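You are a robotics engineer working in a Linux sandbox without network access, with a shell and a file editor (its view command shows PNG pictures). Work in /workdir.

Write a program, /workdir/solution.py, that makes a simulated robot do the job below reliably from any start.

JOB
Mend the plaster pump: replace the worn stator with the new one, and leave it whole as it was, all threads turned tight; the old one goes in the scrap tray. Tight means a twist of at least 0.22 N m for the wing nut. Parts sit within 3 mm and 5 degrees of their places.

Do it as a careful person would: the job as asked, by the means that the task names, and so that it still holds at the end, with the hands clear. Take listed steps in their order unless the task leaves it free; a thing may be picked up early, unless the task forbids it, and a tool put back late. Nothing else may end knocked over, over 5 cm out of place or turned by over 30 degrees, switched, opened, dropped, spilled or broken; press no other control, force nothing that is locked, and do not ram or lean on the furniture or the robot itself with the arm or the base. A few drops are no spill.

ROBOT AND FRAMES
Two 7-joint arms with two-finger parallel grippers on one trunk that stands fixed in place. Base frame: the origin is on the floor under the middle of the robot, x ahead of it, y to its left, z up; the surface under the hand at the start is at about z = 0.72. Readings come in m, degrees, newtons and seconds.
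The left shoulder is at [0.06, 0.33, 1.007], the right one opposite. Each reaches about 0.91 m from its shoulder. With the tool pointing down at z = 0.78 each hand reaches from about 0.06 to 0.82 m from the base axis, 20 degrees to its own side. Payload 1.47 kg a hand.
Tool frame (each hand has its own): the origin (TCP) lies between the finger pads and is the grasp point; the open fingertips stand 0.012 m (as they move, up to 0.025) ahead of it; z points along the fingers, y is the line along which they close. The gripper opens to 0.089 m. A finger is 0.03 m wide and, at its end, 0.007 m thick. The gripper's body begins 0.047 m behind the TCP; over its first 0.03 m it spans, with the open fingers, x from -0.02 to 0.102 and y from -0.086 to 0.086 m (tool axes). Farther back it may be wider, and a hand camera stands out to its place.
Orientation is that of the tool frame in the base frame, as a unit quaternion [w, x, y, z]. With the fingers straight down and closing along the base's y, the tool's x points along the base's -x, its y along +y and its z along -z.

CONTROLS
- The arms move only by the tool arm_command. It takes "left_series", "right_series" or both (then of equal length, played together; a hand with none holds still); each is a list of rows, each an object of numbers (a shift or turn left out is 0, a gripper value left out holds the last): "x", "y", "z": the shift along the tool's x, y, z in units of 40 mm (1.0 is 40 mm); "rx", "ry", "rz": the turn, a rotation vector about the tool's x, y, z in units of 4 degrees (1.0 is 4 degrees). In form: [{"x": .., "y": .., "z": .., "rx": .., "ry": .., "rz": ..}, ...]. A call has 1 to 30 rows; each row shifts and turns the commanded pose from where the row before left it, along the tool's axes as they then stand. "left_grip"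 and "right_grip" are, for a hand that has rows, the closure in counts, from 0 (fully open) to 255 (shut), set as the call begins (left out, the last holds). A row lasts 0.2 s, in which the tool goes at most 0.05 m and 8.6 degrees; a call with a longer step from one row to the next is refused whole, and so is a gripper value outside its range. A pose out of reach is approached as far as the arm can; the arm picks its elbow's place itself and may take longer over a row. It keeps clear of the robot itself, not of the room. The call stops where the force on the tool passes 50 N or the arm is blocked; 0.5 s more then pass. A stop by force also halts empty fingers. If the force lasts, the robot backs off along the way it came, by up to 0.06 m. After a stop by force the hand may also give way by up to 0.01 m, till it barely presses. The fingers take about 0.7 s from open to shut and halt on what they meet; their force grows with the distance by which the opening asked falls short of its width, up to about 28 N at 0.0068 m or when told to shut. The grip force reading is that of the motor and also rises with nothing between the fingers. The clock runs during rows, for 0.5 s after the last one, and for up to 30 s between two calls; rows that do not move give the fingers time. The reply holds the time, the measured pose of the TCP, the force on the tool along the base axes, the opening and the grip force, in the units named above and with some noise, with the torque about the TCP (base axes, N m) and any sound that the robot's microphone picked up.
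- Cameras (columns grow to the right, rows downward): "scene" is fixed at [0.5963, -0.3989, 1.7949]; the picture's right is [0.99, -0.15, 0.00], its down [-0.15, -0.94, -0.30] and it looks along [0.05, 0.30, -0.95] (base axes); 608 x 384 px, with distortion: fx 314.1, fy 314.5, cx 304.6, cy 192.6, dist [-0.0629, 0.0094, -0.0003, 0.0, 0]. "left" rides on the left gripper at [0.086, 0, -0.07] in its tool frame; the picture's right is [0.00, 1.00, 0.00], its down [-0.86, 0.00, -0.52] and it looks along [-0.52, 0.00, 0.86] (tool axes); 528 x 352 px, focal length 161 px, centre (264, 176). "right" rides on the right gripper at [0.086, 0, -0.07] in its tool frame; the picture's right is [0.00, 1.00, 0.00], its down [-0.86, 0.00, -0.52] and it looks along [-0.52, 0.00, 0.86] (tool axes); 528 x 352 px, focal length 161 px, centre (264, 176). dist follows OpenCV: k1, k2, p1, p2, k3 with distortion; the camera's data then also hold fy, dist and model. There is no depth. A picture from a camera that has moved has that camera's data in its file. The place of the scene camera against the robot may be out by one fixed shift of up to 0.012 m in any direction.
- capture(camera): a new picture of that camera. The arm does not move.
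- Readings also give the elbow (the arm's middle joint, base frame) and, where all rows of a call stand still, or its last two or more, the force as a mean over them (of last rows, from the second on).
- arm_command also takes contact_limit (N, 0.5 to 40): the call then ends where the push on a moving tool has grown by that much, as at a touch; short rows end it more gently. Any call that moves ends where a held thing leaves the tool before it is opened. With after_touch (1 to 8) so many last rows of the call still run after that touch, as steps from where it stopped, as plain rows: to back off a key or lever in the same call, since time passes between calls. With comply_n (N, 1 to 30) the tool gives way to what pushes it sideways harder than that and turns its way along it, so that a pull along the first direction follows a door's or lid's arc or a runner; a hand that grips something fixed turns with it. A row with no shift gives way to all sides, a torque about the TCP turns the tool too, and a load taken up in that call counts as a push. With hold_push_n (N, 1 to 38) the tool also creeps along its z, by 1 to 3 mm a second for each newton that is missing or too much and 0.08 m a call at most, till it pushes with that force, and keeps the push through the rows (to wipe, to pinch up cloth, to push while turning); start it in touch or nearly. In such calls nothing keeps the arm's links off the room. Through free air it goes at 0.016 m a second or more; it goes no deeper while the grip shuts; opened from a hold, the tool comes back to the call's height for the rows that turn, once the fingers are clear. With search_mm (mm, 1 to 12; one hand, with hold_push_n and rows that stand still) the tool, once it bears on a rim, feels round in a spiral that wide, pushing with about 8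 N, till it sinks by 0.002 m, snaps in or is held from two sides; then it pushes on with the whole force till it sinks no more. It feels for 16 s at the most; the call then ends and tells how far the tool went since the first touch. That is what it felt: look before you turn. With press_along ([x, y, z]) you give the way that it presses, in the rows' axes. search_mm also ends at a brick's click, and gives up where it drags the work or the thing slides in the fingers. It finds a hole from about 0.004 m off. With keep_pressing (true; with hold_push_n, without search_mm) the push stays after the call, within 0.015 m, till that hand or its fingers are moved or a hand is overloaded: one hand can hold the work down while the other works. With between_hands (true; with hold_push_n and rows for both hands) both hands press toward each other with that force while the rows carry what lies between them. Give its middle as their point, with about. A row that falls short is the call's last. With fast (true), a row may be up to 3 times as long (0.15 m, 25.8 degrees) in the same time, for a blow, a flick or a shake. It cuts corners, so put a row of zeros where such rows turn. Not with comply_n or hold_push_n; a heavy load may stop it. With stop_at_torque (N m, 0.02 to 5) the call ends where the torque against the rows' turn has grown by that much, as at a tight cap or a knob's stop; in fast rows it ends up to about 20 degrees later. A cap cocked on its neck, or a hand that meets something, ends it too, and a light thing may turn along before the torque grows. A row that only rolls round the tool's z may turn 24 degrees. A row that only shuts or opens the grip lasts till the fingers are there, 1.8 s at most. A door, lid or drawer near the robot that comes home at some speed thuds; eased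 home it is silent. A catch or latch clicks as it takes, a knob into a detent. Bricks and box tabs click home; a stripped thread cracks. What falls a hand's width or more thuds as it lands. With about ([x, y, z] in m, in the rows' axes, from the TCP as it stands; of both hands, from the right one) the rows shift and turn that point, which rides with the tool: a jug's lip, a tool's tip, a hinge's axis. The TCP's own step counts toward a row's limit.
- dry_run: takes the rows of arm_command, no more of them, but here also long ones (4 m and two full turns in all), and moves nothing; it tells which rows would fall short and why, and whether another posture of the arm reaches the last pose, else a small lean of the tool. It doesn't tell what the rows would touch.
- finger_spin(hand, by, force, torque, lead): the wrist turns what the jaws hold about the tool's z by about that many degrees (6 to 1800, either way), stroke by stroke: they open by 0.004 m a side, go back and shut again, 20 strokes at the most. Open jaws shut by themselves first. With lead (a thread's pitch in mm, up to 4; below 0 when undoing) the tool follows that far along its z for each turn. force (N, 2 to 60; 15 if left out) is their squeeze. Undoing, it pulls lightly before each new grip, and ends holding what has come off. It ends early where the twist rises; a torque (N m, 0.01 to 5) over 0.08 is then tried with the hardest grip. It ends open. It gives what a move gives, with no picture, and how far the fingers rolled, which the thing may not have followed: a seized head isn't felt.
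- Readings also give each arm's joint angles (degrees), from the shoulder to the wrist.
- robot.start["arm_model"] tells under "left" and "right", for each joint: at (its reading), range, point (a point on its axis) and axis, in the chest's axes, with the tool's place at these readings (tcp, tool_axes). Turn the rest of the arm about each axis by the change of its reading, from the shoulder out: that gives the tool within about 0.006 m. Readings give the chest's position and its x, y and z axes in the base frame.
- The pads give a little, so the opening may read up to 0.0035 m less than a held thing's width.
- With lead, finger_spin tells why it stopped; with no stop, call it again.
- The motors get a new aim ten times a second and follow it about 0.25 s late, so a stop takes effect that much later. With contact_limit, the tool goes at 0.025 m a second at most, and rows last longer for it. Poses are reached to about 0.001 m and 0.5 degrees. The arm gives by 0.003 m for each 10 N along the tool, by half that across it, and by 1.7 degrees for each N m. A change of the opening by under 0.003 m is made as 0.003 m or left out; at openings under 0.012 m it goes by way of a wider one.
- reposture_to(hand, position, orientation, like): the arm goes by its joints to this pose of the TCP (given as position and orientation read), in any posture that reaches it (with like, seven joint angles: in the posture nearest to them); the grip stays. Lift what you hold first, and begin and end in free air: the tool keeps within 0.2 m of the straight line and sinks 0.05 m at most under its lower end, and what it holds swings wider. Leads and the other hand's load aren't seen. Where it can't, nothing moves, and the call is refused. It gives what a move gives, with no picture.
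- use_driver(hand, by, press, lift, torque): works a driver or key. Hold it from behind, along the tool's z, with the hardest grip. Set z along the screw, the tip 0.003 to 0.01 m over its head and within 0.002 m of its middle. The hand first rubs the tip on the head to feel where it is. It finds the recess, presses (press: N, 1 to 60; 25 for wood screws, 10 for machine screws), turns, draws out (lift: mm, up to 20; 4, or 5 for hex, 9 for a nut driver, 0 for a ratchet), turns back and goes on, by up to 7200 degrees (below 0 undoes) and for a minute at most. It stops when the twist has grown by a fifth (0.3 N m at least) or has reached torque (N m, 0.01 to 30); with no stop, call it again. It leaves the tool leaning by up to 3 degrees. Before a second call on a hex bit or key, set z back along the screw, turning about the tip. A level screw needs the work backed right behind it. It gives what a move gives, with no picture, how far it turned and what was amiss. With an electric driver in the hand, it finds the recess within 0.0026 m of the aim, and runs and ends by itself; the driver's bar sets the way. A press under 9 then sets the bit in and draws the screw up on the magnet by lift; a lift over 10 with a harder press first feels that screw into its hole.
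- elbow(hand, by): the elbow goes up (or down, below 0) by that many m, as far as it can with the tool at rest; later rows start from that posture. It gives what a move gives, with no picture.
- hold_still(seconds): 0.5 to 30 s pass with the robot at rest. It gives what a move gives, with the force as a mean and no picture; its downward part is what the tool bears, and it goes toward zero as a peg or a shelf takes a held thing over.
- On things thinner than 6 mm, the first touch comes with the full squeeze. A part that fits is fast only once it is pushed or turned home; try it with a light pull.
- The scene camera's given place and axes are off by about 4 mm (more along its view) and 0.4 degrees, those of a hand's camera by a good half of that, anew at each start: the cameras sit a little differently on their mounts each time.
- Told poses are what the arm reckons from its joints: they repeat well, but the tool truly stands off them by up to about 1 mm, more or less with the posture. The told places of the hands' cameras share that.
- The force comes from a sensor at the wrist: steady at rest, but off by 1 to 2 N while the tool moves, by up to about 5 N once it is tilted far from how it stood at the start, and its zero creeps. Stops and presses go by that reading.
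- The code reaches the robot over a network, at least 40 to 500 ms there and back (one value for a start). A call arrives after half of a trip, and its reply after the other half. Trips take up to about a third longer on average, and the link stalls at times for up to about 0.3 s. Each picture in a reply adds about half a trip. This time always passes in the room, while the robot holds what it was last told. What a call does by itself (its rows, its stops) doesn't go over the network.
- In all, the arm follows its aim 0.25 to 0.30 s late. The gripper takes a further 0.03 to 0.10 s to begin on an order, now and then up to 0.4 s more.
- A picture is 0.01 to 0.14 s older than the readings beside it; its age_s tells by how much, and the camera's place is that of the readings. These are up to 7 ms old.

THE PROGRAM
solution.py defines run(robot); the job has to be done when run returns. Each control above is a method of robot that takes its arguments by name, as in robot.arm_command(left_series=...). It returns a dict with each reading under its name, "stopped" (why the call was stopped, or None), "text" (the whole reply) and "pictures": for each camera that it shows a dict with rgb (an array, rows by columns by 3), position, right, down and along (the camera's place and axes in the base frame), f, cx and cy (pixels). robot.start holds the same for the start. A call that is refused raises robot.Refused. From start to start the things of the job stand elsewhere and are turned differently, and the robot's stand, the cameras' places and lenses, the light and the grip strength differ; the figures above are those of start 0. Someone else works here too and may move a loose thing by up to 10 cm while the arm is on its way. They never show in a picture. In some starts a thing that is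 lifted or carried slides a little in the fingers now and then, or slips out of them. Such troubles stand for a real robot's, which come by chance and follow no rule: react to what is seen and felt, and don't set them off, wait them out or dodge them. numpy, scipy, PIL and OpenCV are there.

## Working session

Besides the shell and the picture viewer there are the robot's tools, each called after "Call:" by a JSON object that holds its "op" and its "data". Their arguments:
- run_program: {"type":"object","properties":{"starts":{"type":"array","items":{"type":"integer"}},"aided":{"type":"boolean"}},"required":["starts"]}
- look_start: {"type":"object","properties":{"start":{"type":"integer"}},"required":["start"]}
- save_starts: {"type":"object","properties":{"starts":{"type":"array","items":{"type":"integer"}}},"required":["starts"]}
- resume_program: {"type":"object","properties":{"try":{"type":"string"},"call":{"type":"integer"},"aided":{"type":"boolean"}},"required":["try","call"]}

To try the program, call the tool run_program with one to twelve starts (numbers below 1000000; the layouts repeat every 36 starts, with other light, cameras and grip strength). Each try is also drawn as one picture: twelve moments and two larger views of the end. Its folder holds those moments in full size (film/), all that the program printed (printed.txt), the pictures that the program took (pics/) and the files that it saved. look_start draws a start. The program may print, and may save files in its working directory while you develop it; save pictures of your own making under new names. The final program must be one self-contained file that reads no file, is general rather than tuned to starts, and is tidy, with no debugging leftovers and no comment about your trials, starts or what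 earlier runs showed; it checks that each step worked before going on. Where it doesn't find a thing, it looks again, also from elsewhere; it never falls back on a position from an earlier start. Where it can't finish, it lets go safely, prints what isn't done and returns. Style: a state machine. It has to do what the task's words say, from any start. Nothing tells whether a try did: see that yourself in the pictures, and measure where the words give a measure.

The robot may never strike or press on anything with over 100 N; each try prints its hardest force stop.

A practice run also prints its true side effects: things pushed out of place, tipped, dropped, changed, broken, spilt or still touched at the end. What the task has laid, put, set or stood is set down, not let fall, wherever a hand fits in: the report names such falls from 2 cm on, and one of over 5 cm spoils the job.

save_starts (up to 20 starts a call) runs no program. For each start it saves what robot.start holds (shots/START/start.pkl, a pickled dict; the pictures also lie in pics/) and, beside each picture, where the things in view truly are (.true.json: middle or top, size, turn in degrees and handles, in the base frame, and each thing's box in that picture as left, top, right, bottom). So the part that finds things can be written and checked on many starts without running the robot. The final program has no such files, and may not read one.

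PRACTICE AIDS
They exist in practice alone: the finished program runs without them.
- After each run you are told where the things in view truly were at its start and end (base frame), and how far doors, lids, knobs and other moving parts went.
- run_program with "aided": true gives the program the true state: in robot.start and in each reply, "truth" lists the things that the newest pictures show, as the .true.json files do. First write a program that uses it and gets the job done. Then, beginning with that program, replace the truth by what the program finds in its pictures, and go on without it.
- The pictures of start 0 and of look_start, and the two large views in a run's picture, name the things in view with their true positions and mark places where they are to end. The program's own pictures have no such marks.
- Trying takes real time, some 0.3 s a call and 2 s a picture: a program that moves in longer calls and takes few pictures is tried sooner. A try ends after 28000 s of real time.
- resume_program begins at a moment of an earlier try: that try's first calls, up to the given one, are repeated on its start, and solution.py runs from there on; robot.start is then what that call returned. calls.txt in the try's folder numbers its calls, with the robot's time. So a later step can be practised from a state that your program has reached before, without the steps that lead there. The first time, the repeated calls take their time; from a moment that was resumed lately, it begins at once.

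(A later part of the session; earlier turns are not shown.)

```bash
cd /workdir; cat src/e_arm.py src/f_room.py src/g_parts.py
```

```text
# ---------------------------------------------------------------- the arm

OPEN, NARROW, SHUT = 0, 110, 255        # jaw counts; NARROW clears a nut's wings and the spout beside it
FULL_OPENING, NARROW_OPENING = 0.0888, 0.051


class Trouble(Exception):
    """A step went wrong; the machine frees the hand, looks again and retries."""


class Impasse(Trouble):
    """Retrying would not help."""


def heading_of(pose):
    return bearing(pose.R[:, 1]) + 90


def released(width):
    """How wide the jaws open round a thing of this width."""
    return NARROW_OPENING if width < 0.043 else FULL_OPENING


def jaws_round(width):
    return OPEN if released(width) == FULL_OPENING else NARROW


class Arm:
    """One arm, moved by absolute poses of its tool."""

    def __init__(self, robot, hand):
        self.robot, self.hand = robot, hand
        self.side = 1 if hand == 'left' else -1
        self.shoulder = np.array([0.06, 0.33 * self.side, 1.007])
        self.mount = np.zeros(6)        # correction of the camera's seat
        self.carried = None             # the opening with which the jaws took their load
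        self._read(robot.start)
        self.aim = self.pose

    def _read(self, reply):
        w, x, y, z = reply[f'{self.hand}_orientation']
        self.pose = Pose(reply[f'{self.hand}_position'], Rotation.from_quat([x, y, z, w]).as_matrix())
        self.force = np.array(reply[f'{self.hand}_ft_force'])
        self.twist = reply[f'{self.hand}_torque'][2]
        self.opening = reply[f'{self.hand}_opening']
        self.stopped = reply.get('stopped')
        self.fell_short = 'out of reach' in reply.get('text', '')

    def look(self):
        picture = self.robot.capture(camera=self.hand)['pictures'][self.hand]
        return View(picture, self.opening + (0.012 if self.carried else 0), self.mount)

    def azimuth(self, point):
        return bearing(np.asarray(point) - self.shoulder)

    def roll_of(self, pose):
        """How far the wrist is rolled from the middle of its range."""
        return wrap(heading_of(pose) - self.azimuth(pose.p))

    def reaches(self, pose):
        wrist = pose.p - 0.247 * pose.R[:, 2] - self.shoulder
        along = wrist @ pose.R[:, 2]
        across = math.sqrt(max(wrist @ wrist - along ** 2, 0))
        roll = abs(self.roll_of(pose))
        return (math.hypot(along, across - 0.076) < 0.642 and apart(wrist, (0, 0)) > 0.18 and pose.R[2, 2] < -0.35
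                and (roll < 145 - pose.lean / 2 if pose.lean < 56 else 55 < roll < 105))

    def path(self, start, end, step=0.045, degrees=8.0):
        """Poses along the straight way, the wrist rolling through the middle of its range."""
        headings = [self.azimuth(pose.p) + self.roll_of(pose) for pose in (start, end)]
        tilts = [Rotation.from_matrix(tool_pose(UP, heading).R.T @ pose.R).as_rotvec()
                 for heading, pose in zip(headings, (start, end))]
        angle = abs(headings[1] - headings[0]) + math.degrees(np.linalg.norm(tilts[1] - tilts[0]))
        count = math.ceil(max(np.linalg.norm(end.p - start.p) / step, angle / degrees, 1))
        return [tool_pose(start.p + t * (end.p - start.p), headings[0] + t * (headings[1] - headings[0]))
                * Pose((0, 0, 0), from_rotvec(tilts[0] + t * (tilts[1] - tilts[0])))
                for t in np.arange(1, count + 1) / count]

    def _command(self, rows, grip, options):
        options = {f'{self.hand}_series': rows, **options}
        if grip is not None:
            options[f'{self.hand}_grip'] = grip
        self._read(self.robot.arm_command(**options))

    def follow(self, poses, grip=None, **options):
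        """Go through these poses, a row each. True if a stop asked for in `options` ended the way."""
        for first in range(0, len(poses), 30):
            rows, start = [], self.aim
            for pose in poses[first:first + 30]:
                change = self.aim.inverse() * pose
                shift = np.round(change.p, 4)
                angles = np.round(Rotation.from_matrix(change.R).as_rotvec(degrees=True), 1)
                self.aim = self.aim * Pose(shift, from_rotvec(np.radians(angles)))
                rows.append(dict(zip(('x', 'y', 'z', 'rx', 'ry', 'rz'), np.r_[shift / 0.04, angles / 4].tolist())))
            self._command(rows, grip, options)
            if self.stopped:
                self.aim = Pose(self.pose.p, start.R) if np.allclose(start.R, self.aim.R, atol=0.01) else self.pose
            if self.fell_short:
                self.aim = self.pose
            if self.lost_hold:
                raise Trouble('the part slipped out of the fingers')
            if self.fell_short and np.linalg.norm(self.pose.p - pose.p) > 0.01:
                raise Trouble('the arm does not get there')
            if self.stopped and not options:
                raise Trouble(f'the arm was stopped ({self.stopped})')
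            if self.stopped:
                return True
        return False

    def move(self, goal, step=0.045, grip=None, **options):
        return self.follow(self.path(self.aim, goal, step), grip, **options)

    def align(self, goal):
        """Move to a pose in free air, then take out what the readings show to be left."""
        self.move(goal, 0.02)
        if np.linalg.norm(self.pose.p - goal.p) > 0.0004 or angle_between(self.pose, goal) > 0.25:
            self.aim = self.pose
            self.move(goal, 0.02)
        if np.linalg.norm(self.pose.p - goal.p) > 0.004:
            raise Trouble('the arm does not get there')

    def back_off(self, distance):
        self.move(self.aim * Pose((0, 0, -distance)), 0.02)

    def feel(self, rise, limit=4.0, step=0.003):
        """Go straight up or down, slowly; True if something was met on the way."""
        return self.move(self.aim.lifted(rise), step, contact_limit=limit)

    def wiggle_in(self, push, reach_mm):
        """Press down and feel round until the held part sinks onto its pin."""
        self.follow([self.aim] * 3, hold_push_n=push, search_mm=reach_mm, press_along=(-self.aim.R[2]).tolist())
        self.aim = Pose(self.pose.p, self.aim.R)

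    def roll(self, degrees, rise=0.0, grip=None, per_row=22.5, axis=None, **options):
        """Set the jaws, then turn about the vertical, anticlockwise from above, through the TCP or `axis`."""
        count = max(1, math.ceil(abs(degrees) / per_row))
        axis = self.aim.p if axis is None else axis
        poses = [self.aim.turned(axis, UP, t * degrees).lifted(t * rise) for t in np.arange(1, count + 1) / count]
        return self.follow([self.aim] * (0 if grip is None else 3) + poses, grip, **options)

    def jaws(self, grip):
        self.carried = None
        self.follow([self.aim] * 2, grip)

    def take(self, width):
        self.jaws(SHUT)
        if abs(self.opening - width) > 0.35 * width:
            raise Trouble('the fingers did not close on the part')
        self.carried = self.opening

    def release(self):
        self.jaws(jaws_round(self.opening))

    @property
    def lost_hold(self):
        return bool(self.carried) and self.opening < 0.5 * self.carried

    def home(self, point):
        """Go to a point high in free air, in the posture that leaves the wrist most room."""
        azimuth = self.azimuth(point)
        goal = tool_pose(point, azimuth)
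        x, y, z, w = Rotation.from_matrix(goal.R).as_quat().tolist()
        self._read(self.robot.reposture_to(hand=self.hand, position=goal.p.tolist(), orientation=[w, x, y, z],
                                           like=[-self.side * azimuth, 20, 0, 90, 0, 70, 0]))
        self.aim = self.pose

    def stow(self):
        """Draw the hand back, clear of the bench and of the other arm."""
        if self.aim.p[2] < 1.05:
            self.move(Pose(at_height(self.aim.p + 0.25 * (self.shoulder - self.aim.p), 1.08), self.aim.R))
        self.home(np.array([0.3, 0.36 * self.side, 1.2]))


# ---------------------------------------------------------------- room to move

@functools.lru_cache
def hand_points(opening):
    """Points on the fingers and on the rest of the hand, in the tool's frame."""
    half, tip = opening / 2, fingertip(opening)
    fingers = [(x, side * y, z) for side in (-1, 1) for x in (-0.015, 0, 0.015)
               for y, z in ((half, tip), (half + 0.007, tip), (half + 0.012, 0), (half + 0.03, -0.025))]
    palm = [(x, y, -0.047) for x in np.linspace(-0.02, 0.102, 9) for y in np.linspace(-0.086, 0.086, 9)]
    wrist = [(x, y, z) for radius, z in ((0.05, -0.08), (0.055, -0.12), (0.06, -0.17), (0.075, -0.22), (0.075, -0.28))
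             for x, y in circle(radius, corners=10)]
    return np.array(fingers), np.array(palm + wrist + [(0.11, y, -0.09) for y in (-0.04, 0, 0.04)])


class Bench:
    """Where the bench is bare. Whatever else stands on it is taken to be as tall as it is wide."""

    def __init__(self, views, centre, known, loose):
        self.views = [view.mask(loose) for view in views]       # how it looks without the loose parts
        self.grid = Grid(centre, 0.55, 0.005)
        wood, seen = self.grid.layers([view.mask(known) for view in views], 'wood', BENCH)
        covered = np.zeros(wood.shape[1:], np.uint8)
        for prism in known:
            cells = np.array(self.grid.index(prism.corners)).T[:, ::-1]
            cv2.fillConvexPoly(covered, cv2.convexHull(cells.astype(np.int32)), 1)
        covered = ndimage.binary_dilation(covered, iterations=5)
        covered |= ndimage.binary_dilation(covered, iterations=6) & ~seen.any(0)
        self.free = self._margins(wood.any(0) | covered, centre)
        self.firm = self._margins((wood.sum(0) > 0.5 * seen.sum(0)) | covered, centre)

    def _margins(self, bare, centre):
        """Each cell's distance from the rim of the bare patch about the centre; below 0 outside."""
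        bare = ndimage.binary_opening(ndimage.binary_closing(bare), iterations=2)
        labels = ndimage.label(bare)[0]
        bare = labels == labels[self.grid.index(centre)]
        return (ndimage.distance_transform_edt(bare) - ndimage.distance_transform_edt(~bare)) * self.grid.cell

    def footing(self, points):
        return self.firm[self.grid.index(points)]

    def room(self, points, prisms):
        """For each set of points (last axis but one), the least distance to what stands on the bench.

        Where the bench is not bare there may be just its edge, so that counts less than a known thing."""
        height = points[..., 2] - BENCH
        room = np.maximum(self.free[self.grid.index(points)] + np.maximum(height - 0.05, 0) / 3, height - 0.27)
        room = np.maximum(room, room / 10)
        for prism in prisms:
            near = np.all((points > prism.corners.min(0) - 0.04) & (points < prism.corners.max(0) + 0.04), -1)
            room[near] = np.minimum(room[near], prism.distance(points[near]))
        return np.minimum(room.min(-1), 0.04)


# ---------------------------------------------------------------- the parts and how to take them

Handle = namedtuple('Handle', 'point across width depth')   # across: None for a round one; depth: of the fingertips
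Stance = namedtuple('Stance', 'up leeway worth')            # let go within `leeway` degrees, the part falls into it
Grasp = namedtuple('Grasp', 'tool width worth')
READY, UPRIGHT, HALFWAY = 0.04, 0.03, 0.01      # what a grasp is worth: to fit the part, to right it, or to begin to
LEANS = np.array([(turn('y', pitch) @ turn('x', aside)).T @ -UP     # the vertical as the leaning tool sees it
                  for pitch in range(-45, 66, 5) for aside in range(-40, 41, 10)])


class Part:
    """A loose part: where it is, and how it is or can be held."""

    handles = stances = ()

    def __init__(self, name, kind, seat, place='pump'):
        self.name, self.kind, self.shape, self.seat = name, kind, kind.shape, seat
        self.place = place          # 'pump', 'bench', 'tray', 'hand' or 'astray'
        self.pose = seat            # where it is, or was last
        self.in_hand = None         # its pose in the tool's frame
        self.not_at = []            # where it was reached for in vain

    @property
    def middle(self):
        return self.pose(self.shape.middle)

    @property
    def stands(self):
        return self.pose.R[2, 2] > 0.999

    def ready(self, in_hand, width):
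        """Whether it can go onto the pump when held like this."""
        raise NotImplementedError

    def doubt(self):
        """Unless it gets into the hand now, a loose part has to be looked for again."""
        if self.place != 'pump':
            self.place = 'astray'
            self.not_at.append(self.middle)

    def hold(self, tool):
        self.in_hand, self.place, self.not_at = tool.inverse() * self.pose, 'hand', []

    def stance(self, in_hand, width):
        """The best way to set it down when held like this: its worth, and the part's direction that is then up."""
        aims = np.array([in_hand.R @ stance.up for stance in self.stances])
        ups = np.r_[aims, LEANS]
        floor = (in_hand(self.shape.corners) @ ups.T).min(0)
        clear = ups[:, 2] < -0.38
        for opening in (width, released(width)):
            for points, margin in zip(hand_points(opening), (0.0005, 0.008)):
                clear &= (points @ ups.T).min(0) > floor + margin
        off = np.degrees(np.arccos(np.clip(ups @ aims.T, -1, 1)))
        leeway, worth = np.array([stance[1:] for stance in self.stances]).T
        worths = np.where(clear[:, None] & (off <= leeway), worth, 0)
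        costs = 0.0002 * off + 0.004 * (abs(ups[:, 1]) + ups[:, 2] / 2)[:, None] + ~clear[:, None]
        best = np.unravel_index(np.argmax(worths - costs), worths.shape)
        return worths[best], ups[best[0]] @ in_hand.R

    def grasps(self, pose):
        """All ways to close the fingers on its handles without meeting the floor or the rest of it."""
        floor, grasps = max(BENCH, self.shape.lowest(pose)), []
        for handle in self.handles:
            point, tip = pose(handle.point), fingertip(handle.width)
            tips = np.c_[rectangle(0.03, handle.width), np.full(4, tip)]
            for across in self.closing_lines(pose, handle):
                level = tool_pose(point, bearing(across) + 90) * Pose((0, 0, 0), from_rotvec((-math.asin(across[2]), 0, 0)))
                for pitch in (0, 15, -15, 30, -30, 45, 55):
                    tool = level * Pose((0, 0, 0), turn('y', pitch)) * Pose((0, 0, handle.depth - tip))
                    if tool(tips)[:, 2].min() < floor + 0.0015:
                        tool = tool * Pose((0.009 * np.sign(pitch), 0, 0))
                        tool = tool.lifted(max(0.0, floor + 0.0015 - tool(tips)[:, 2].min()))
                    in_hand = tool.inverse() * pose
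                    x, y, z = in_hand(self.shape.body).T
                    in_the_way = (abs(x) < 0.016) & (abs(y) > handle.width / 2 + 0.002) & (z < tip) | (z < -0.042)
                    if in_hand(handle.point)[2] < tip - 0.002 and not in_the_way.any():
                        worth = READY if self.ready(in_hand, handle.width) else self.stance(in_hand, handle.width)[0]
                        grasps.append(Grasp(tool, handle.width, worth))
        return grasps

    @staticmethod
    def closing_lines(pose, handle):
        """The directions, level or nearly, along which the fingers can close on a handle."""
        if handle.across:
            lines = [pose.R @ handle.across * sign for sign in (1, -1)]
        else:
            axis = pose.R[:, 2]
            level = turn('z', bearing(axis) + 90)[:, 0]
            lines = [from_rotvec(axis * angle) @ level for angle in np.radians(np.arange(0, 360, 15))]
        return [line for line in lines if abs(line[2]) < 0.5]


class Nut(Part):
    GRIP = 0.038                    # TCP over the underside, with the fingertips just above the hub
    handles = (Handle((0, 0, 0.018), (0, 1, 0), WING_THICKNESS, 0.0046), Handle((0, 0, 0.0065), (0, 1, 0), 0.0168, 0.005),
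               Handle((0, 0, 0.0155), (1, 0, 0), 0.039, 0.005), Handle((0, 0, 0.0113), (0, 0, 1), 0.0226, 0.005))
    stances = (Stance(UP, 28, UPRIGHT), Stance((0, 1, 0), 45, HALFWAY), Stance((0, -1, 0), 45, HALFWAY))

    def __init__(self, seat):
        super().__init__('wing nut', WING_NUT, seat)
        self.turned = 0.0           # degrees up from its seat
        self.tight = False

    def ready(self, in_hand, width):
        return width < 2 * WING_THICKNESS and in_hand.R[2, 2] < -0.998


class Flange(Part):
    handles = (Handle((0, 0, 0.009), (0, 1, 0), PLATE_WIDTH, 0.0064), Handle((0, 0, 0.044), None, 0.032, 0.012))
    stances = (Stance(UP, 35, UPRIGHT), Stance(turn('x', 111)[2], 42, HALFWAY), Stance(turn('x', -111)[2], 42, HALFWAY))

    def ready(self, in_hand, width):
        return width > 0.05 and in_hand.R[2, 2] < -0.85


class Stator(Part):
    """It is the same either way up."""

    handles = tuple(Handle((0, 0, z), None, 2 * STATOR_R, 0.0226) for z in (0.015, 0.022, 0.05, 0.078, 0.085))
    stances = tuple([Stance(UP * sign, 1, UPRIGHT) for sign in (1, -1)]
                    + [Stance((x, y, 0), 12, HALFWAY) for x, y in circle(1, corners=36)])

    @property
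    def stands(self):
        return self.pose.lean < 2

    def ready(self, in_hand, width):
        return in_hand.lean < 35 and abs(in_hand.inverse().p[2] - STATOR_H / 2) > 0.033

    def hold(self, tool):
        if self.pose.R[:, 2] @ tool.R[:, 2] > 0:
            self.pose = self.pose * Pose(UP * STATOR_H, turn('x', 180))
        super().hold(tool)


class WornStator(Stator):
    stances = tuple(stance._replace(worth=UPRIGHT) for stance in Stator.stances)    # in the tray it may lie
```

```bash
cd /workdir; cat src/h_site.py
```

```text
# ---------------------------------------------------------------- handling

class Site:
    """The bench with the pump and its parts, and the arm's ways of finding and moving them."""

    HOVER = 0.06

    def __init__(self, arm, pump):
        self.arm, self.pump = arm, pump
        self.tray = self.bench = None
        self.nuts = [Nut(pump * Pose((x, 0, NUT_SEAT - BENCH))) for x in (-ROD_X, ROD_X)]
        self.flange = Flange('flange', OUTLET_FLANGE, pump.lifted(FLANGE_SEAT - BENCH))
        self.worn = WornStator('worn stator', WORN_STATOR, pump.lifted(STATOR_SEAT - BENCH))
        self.new = Stator('new stator', NEW_STATOR, self.worn.seat, 'astray')
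        self.parts = self.nuts + [self.flange, self.worn, self.new]
        self.failed = []            # tool poses that were tried in vain

    def at(self, place):
        return next((part for part in self.parts if part.place == place), None)

    def prisms(self, without=None):
        """Everything known to stand on the bench."""
        prisms = FRAME.placed(self.pump) + (TRAY.placed(self.tray) if self.tray else [])
        for part in self.parts:
            if part is not without and part.place not in ('hand', 'astray'):
                prisms += part.shape.placed(part.pose)
        return prisms

    def in_tray(self, part):
        body = (self.tray.inverse() * part.pose)(part.shape.body)
        return abs(body[:, :2]).max() < 0.084 and body[:, 2].min() < 0.012

    # -- planning

    def rate(self, tools, widths, part):
        """For each tool pose, the room that the open hand has on its ways in and out, and a merit to choose by."""
        room, merit = np.full((2, len(tools)), -np.inf)
        usable = [i for i, tool in enumerate(tools)
                  if self.arm.reaches(tool) and self.arm.reaches(Pose(at_height(tool.p, 0.98), tool.R))]
        if usable:
            tools, prisms = [tools[i] for i in usable], self.prisms(part)
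            hands = [hand_points(released(width)) for width in np.broadcast_to(widths, room.shape)[usable]]
            fingers, body = (np.array([tool(hand[k]) for tool, hand in zip(tools, hands)]) for k in (0, 1))
            back = np.array([[-self.HOVER * tool.R[:, 2]] for tool in tools])
            rooms = [self.bench.room(points + shift, prisms) + slack for points, slack in ((fingers, 0.006), (body, 0))
                     for shift in (0, 0.04 * UP, back, back + 0.04 * UP)]
            room[usable] = np.min(rooms + [body[..., 2].min(1) - BENCH], axis=0)
            repeats = [sum(apart(tool.p, other.p) < 0.015 and angle_between(tool, other) < 13
                           for other in self.failed) for tool in tools]
            merit[usable] = (np.minimum(room[usable], 0.02) + 8 * np.minimum(room[usable] - 0.004, 0)
                             - [0.0002 * tool.lean + 0.00003 * abs(self.arm.roll_of(tool)) + 0.02 * count
                                for tool, count in zip(tools, repeats)])
        return room, merit

    def best_grasp(self, part):
        grasps = [grasp for grasp in part.grasps(part.pose) if part.place != 'pump' or grasp.worth == READY]
        room, merit = self.rate([grasp.tool for grasp in grasps], [grasp.width for grasp in grasps], part)
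        if not np.any(room > -0.015):
            part.doubt()
            raise Trouble(f'the hand cannot get at the {part.name}')
        return grasps[np.argmax(merit + [1.5 * grasp.worth - 0.1 * apart(grasp.tool.p, part.middle) for grasp in grasps])]

    def rest_for(self, part):
        """The best way to set the held part down: its worth, and the part's pose on the plane z = 0."""
        worth, up = part.stance(part.in_hand, self.arm.opening)
        return worth, part.shape.resting(levelling(up))

    def parking(self, part, worth, rest):
        """A pose for the held part on bare bench near the pump, with room to put it down and take it better."""
        steps = np.arange(-0.3, 0.31, 0.025)
        spots = self.pump(np.array([(x, y, 0) for x in steps for y in steps]))
        spots = [spot for spot in spots[self.bench.footing(spots) > 0.04]
                 if apart(spot, self.arm.shoulder) < 0.66 and apart(spot, self.tray.p) > 0.1]
        poses = [Pose.upright(spot, BENCH, yaw) * rest for spot in spots for yaw in range(0, 360, 30)]
        points = np.array([pose(part.shape.body) for pose in poses])
        room, footing = self.bench.room(points, self.prisms()), self.bench.footing(points).min(1)
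        keep = np.flatnonzero((room > 0.015) & (footing > 0.015))
        others = [other.pose.p for other in self.parts if other.place == 'bench']
        hand_room, merit = self.rate([poses[i] * part.in_hand.inverse() for i in keep], self.arm.opening, part)
        merit += [0.5 * room[i] + 0.2 * min(footing[i], 0.09) - 0.08 * apart(poses[i].p, self.pump.p)
                  + 0.15 * min([0.09] + [apart(poses[i].p, other) for other in others]) for i in keep]
        lying = part.kind.bedded(rest.lifted(BENCH), 45)
        better = [] if worth >= UPRIGHT else [grasp for grasp in part.grasps(lying) if grasp.worth >= UPRIGHT]
        for index in np.argsort(-merit)[:200]:
            pose = poses[keep[index]]
            carry = pose * rest.lifted(BENCH).inverse()
            if hand_room[index] > 0 and (not better or self.rate([carry * grasp.tool for grasp in better],
                                                                 [grasp.width for grasp in better], part)[0].max() > 0.004):
                return pose
        raise Trouble(f'there is no room to put the {part.name} down')

    def travel(self, goal, exactly=True):
        """Up, across and down to a pose, crossing as low as leaves room and feeling the way where it is unsure."""
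        arm, load, prisms = self.arm, self.at('hand'), self.prisms()
        start = arm.aim
        points = hand = np.concatenate(hand_points(arm.opening))
        if load:
            points = np.r_[hand, load.in_hand(load.shape.body)]
        height = max(start.p[2], goal.p[2])
        short = apart(start.p, goal.p) < 0.015 and angle_between(start, goal) < 18
        while True:
            ends = [Pose(at_height(pose.p, height), pose.R) for pose in (start, goal)]
            swept = np.array([pose(points) for pose in ends[:1] + arm.path(*ends, step=0.015)])
            if short or height > 1.1 or (swept[:, :len(hand), 2].min() > BENCH + STATOR_H + 0.015
                                         and self.bench.room(swept, prisms).min() > 0.018):
                break
            height += 0.01
        step = 0.03 if load else 0.045
        way = arm.path(start, ends[0], step) + [ends[0]] + arm.path(*ends, step) + [ends[1]]
        if self.bench.room(goal(points), []) > 0:
            arm.follow(way + arm.path(ends[1], goal, step))
        elif arm.follow(way) or arm.move(goal, 0.005, contact_limit=5):
            raise Trouble('the hand met something on its way down')
        if exactly:
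            arm.align(goal)

    # -- looking

    def scan(self, point):
        """Three views all round from over a point, or from as near to it as the arm gets."""
        arm = self.arm
        distance = apart(point, arm.shoulder)
        spot = arm.shoulder + (point - arm.shoulder) * np.clip(distance, 0.25, 0.63) / distance
        spot[2] = 0.97 if self.bench.footing(spot) > 0.03 else 1.03
        way = -1 if arm.roll_of(arm.aim) > 0 else 1
        self.travel(tool_pose(spot, arm.azimuth(spot) - 120 * way), exactly=False)
        arm.jaws(OPEN)
        views = [arm.look()]
        for _ in range(2):
            arm.roll(120 * way)
            views.append(arm.look())
        return views

    def update_tray(self, views, least=0.01):
        """True if these views show that the tray has been moved."""
        tray = find_tray([view.mask(FRAME.placed(self.pump)) for view in views], self.tray.p, 0.15)
        moved = tray is not None and apart(tray.p, self.tray.p) > least
        if moved:
            self.tray = tray
        return moved

    def search(self, part, views, near, reach):
        """The part's pose in these views: on the bench, on another thing, or on or over its seat; else None."""
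        def odds(points):
            weight = np.interp(self.bench.footing(points), [-0.1, -0.04, 0.003, 0.008], [0.1, 0.35, 0.35, 1])
            for spot in part.not_at:
                weight = weight * np.where(np.linalg.norm(points - spot[:2], axis=-1) < 0.02, 0.6, 1)
            return weight / (1 + (np.linalg.norm(points - near[:2], axis=-1) / reach) ** 2)

        kind, prisms = part.kind, self.prisms(part)
        grid = kind.grid(near, 1.5 * reach)
        spots = kind.spots(views, self.bench.views, grid, BENCH, prisms, odds(grid.xy))
        beneath = prisms if isinstance(part, Nut) else FRAME.placed(self.pump) + TRAY.placed(self.tray)
        for ledge in (prism for prism in beneath if prism.is_ledge):
            grid = kind.grid(ledge.corners.mean(0), 0.15)
            spots += kind.spots(views, self.bench.views, grid, ledge.top, prisms, odds(grid.xy) * ledge.covers(grid.xy))
        spots.sort(key=lambda spot: -spot[0])
        fits = [fit for rank, (_, spot) in enumerate(spots[:6])
                for fit in kind.fits(views, spot, kind.rests + kind.leans * (rank < 3), prisms)]
        if not isinstance(part, Nut):
            fits += filter(None, [kind.settle([part.seat.lifted(height) for height in np.arange(0, 0.09, 0.006)],
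                                              views, kind.girth, prisms, FREE)])
        taken = np.array([other.middle for other in self.parts if other.place != 'astray' and other is not part])
        fits = [fit for fit in fits if np.linalg.norm(taken - fit[1](part.shape.middle), axis=1).min() > 0.018]
        best = max(fits, key=lambda fit: fit[0] * odds(fit[1](part.shape.middle)[:2]), default=None)
        return best and kind.bedded(best[1], 22 if isinstance(part, Nut) else 8)

    def find(self, part):
        """Look for a part from over its last place, then from all round the pump."""
        lookouts = [part.middle] + list(self.pump([(0, -0.2, 0), (-0.2, 0, 0), (0.2, 0, 0), (0, 0.1, 0),
                                                   (0.3, -0.25, 0), (-0.25, -0.25, 0)]))
        for point in lookouts:
            views = self.scan(point)
            self.update_tray(views)
            pose = self.search(part, views, point, 0.3)
            if pose and apart(pose.p, point) > 0.13:
                part.not_at.append(pose.p)
                pose = self.search(part, self.scan(pose.p), pose.p, 0.1)
            if pose:
                part.pose = pose
                return
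        raise Impasse(f'the {part.name} is not to be found')

    def measure_load(self):
        """See how the held part sits between the fingers now; a nut is hidden by them."""
        arm, part = self.arm, self.at('hand')
        if not isinstance(part, Nut):
            pose = part.kind.held(arm.look(), arm.pose, arm.pose * part.in_hand)
            if pose:
                part.in_hand = arm.pose.inverse() * pose

    # -- moving parts

    def close_in(self, part):
        """Lower the open fingers round a part, after a last look at a loose one; gives the grasp."""
        arm, back, loose = self.arm, Pose((0, 0, -self.HOVER)), part.place != 'pump'
        grasp = self.best_grasp(part)
        tool = grasp.tool
        self.failed.append(tool)
        self.travel(tool * back, exactly=not loose)
        if loose:
            part.doubt()
            seen = part.kind.confirm([arm.look()], part.pose, self.prisms(part))
            if not seen:
                raise Trouble(f'the {part.name} is not where it was')
            if isinstance(part, Stator) and part.stands:
                seen = Pose(seen.p, part.pose.R)
            tool, part.pose = seen * part.pose.inverse() * tool, seen
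            arm.align(tool * back)
        if arm.move(tool, 0.005, jaws_round(grasp.width), contact_limit=5):
            if np.linalg.norm(arm.pose.p - tool.p) > 0.003:
                raise Trouble(f'the fingers met something on the way to the {part.name}')
            arm.back_off(0.002)
        self.failed.pop()
        return grasp

    def pick(self, part):
        """Take a part and raise it a little. True if it is held so that it can go onto the pump."""
        grasp = self.close_in(part)
        self.arm.take(grasp.width)
        part.hold(self.arm.pose)
        if part is self.flange and self.worn.place == 'pump' and apart(part.pose.p, part.seat.p) < 0.002:
            self.measure_load()
            part.seat = self.arm.pose * part.in_hand
        if self.arm.feel(0.03, 15, 0.005):
            self.let_go(part, part.pose, 'astray')
            raise Trouble(f'the {part.name} does not come free')
        return grasp.worth == READY

    def let_go(self, part, pose, place):
        """Open the fingers where the part now stands and draw the hand back."""
        self.arm.release()
        part.pose, part.place = pose, place
        self.arm.back_off(self.HOVER)

    def put_down(self, part, pose, place):
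        """Carry the held part over a pose and lower it until it bears."""
        arm = self.arm
        self.failed.append(pose * part.in_hand.inverse())
        self.travel(pose.lifted(0.045) * part.in_hand.inverse(), exactly=False)
        self.measure_load()
        tool = pose * part.in_hand.inverse()
        arm.align(tool.lifted(0.025))
        if not arm.feel(-0.035, step=0.002) or arm.pose.p[2] > tool.p[2] + 0.016:
            raise Trouble(f'the {part.name} found no footing')
        self.failed.pop()
        self.let_go(part, part.kind.bedded(pose, 45), place)

    def park(self, part):
        worth, rest = self.rest_for(part)
        self.put_down(part, self.parking(part, worth, rest), 'bench' if worth == UPRIGHT else 'astray')

    def over_seat(self, part, height):
        """Hold the part straight over its seat; False if the way it is held leaves the hand no room there."""
        yaws = range(0, 360, 15 if isinstance(part, Stator) else 180)
        seats = [part.seat * Pose((0, 0, 0), turn('z', yaw)) for yaw in yaws]
        for spare in (0.012, 0.0):
            self.measure_load()
            tools = [seat * part.in_hand.inverse() for seat in seats]
            room, merit = self.rate(tools, self.arm.opening, part)
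            index = np.argmax(merit) if spare else index
            if room[index] < 0.002 or tools[index].lean > 35:
                return False
            self.travel(tools[index].lifted(height + spare), exactly=not spare)
        return True

    def push_home(self, part, push, reach_mm):
        """Lower the held part onto its seat, feeling round wherever it catches, and let go once it is seen home."""
        def gap():
            return (arm.pose * part.in_hand).p[2] - part.seat.p[2]

        arm = self.arm
        for attempt in range(7):
            if attempt % 2:
                arm.wiggle_in(push, reach_mm)
            else:
                arm.feel(-gap() - 0.008, push, 0.004)
            self.measure_load()
            if abs(gap()) < 0.0025:
                return self.let_go(part, part.seat, 'pump')
        raise Trouble(f'the {part.name} does not go home')

    def screw(self, nut, degrees, per_row=22.5, **options):
        """One stroke of up to half a turn, after a fresh grip if the wrist needs it. True if a stop ended it."""
        arm = self.arm
        roll, way = arm.roll_of(arm.aim), math.copysign(1, degrees)
        arm.carried = None
        if way * roll > 45:
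            arm.roll(-180 * way, grip=NARROW)
            roll -= 180 * way
        degrees = way * min(abs(degrees), 100 - way * roll)
        before = heading_of(arm.aim)
        stopped = arm.roll(degrees, PITCH * degrees / 360, SHUT, per_row, **options)
        if abs(arm.opening - WING_THICKNESS) > 0.0025:
            nut.place = 'astray'
            raise Trouble('the fingers missed the wings')
        nut.turned += degrees + wrap(heading_of(arm.aim) - before - degrees)
        nut.pose = Pose.upright(nut.seat.p, NUT_SEAT + PITCH * min(nut.turned, THREAD) / 360, heading_of(arm.aim))
        return stopped
```

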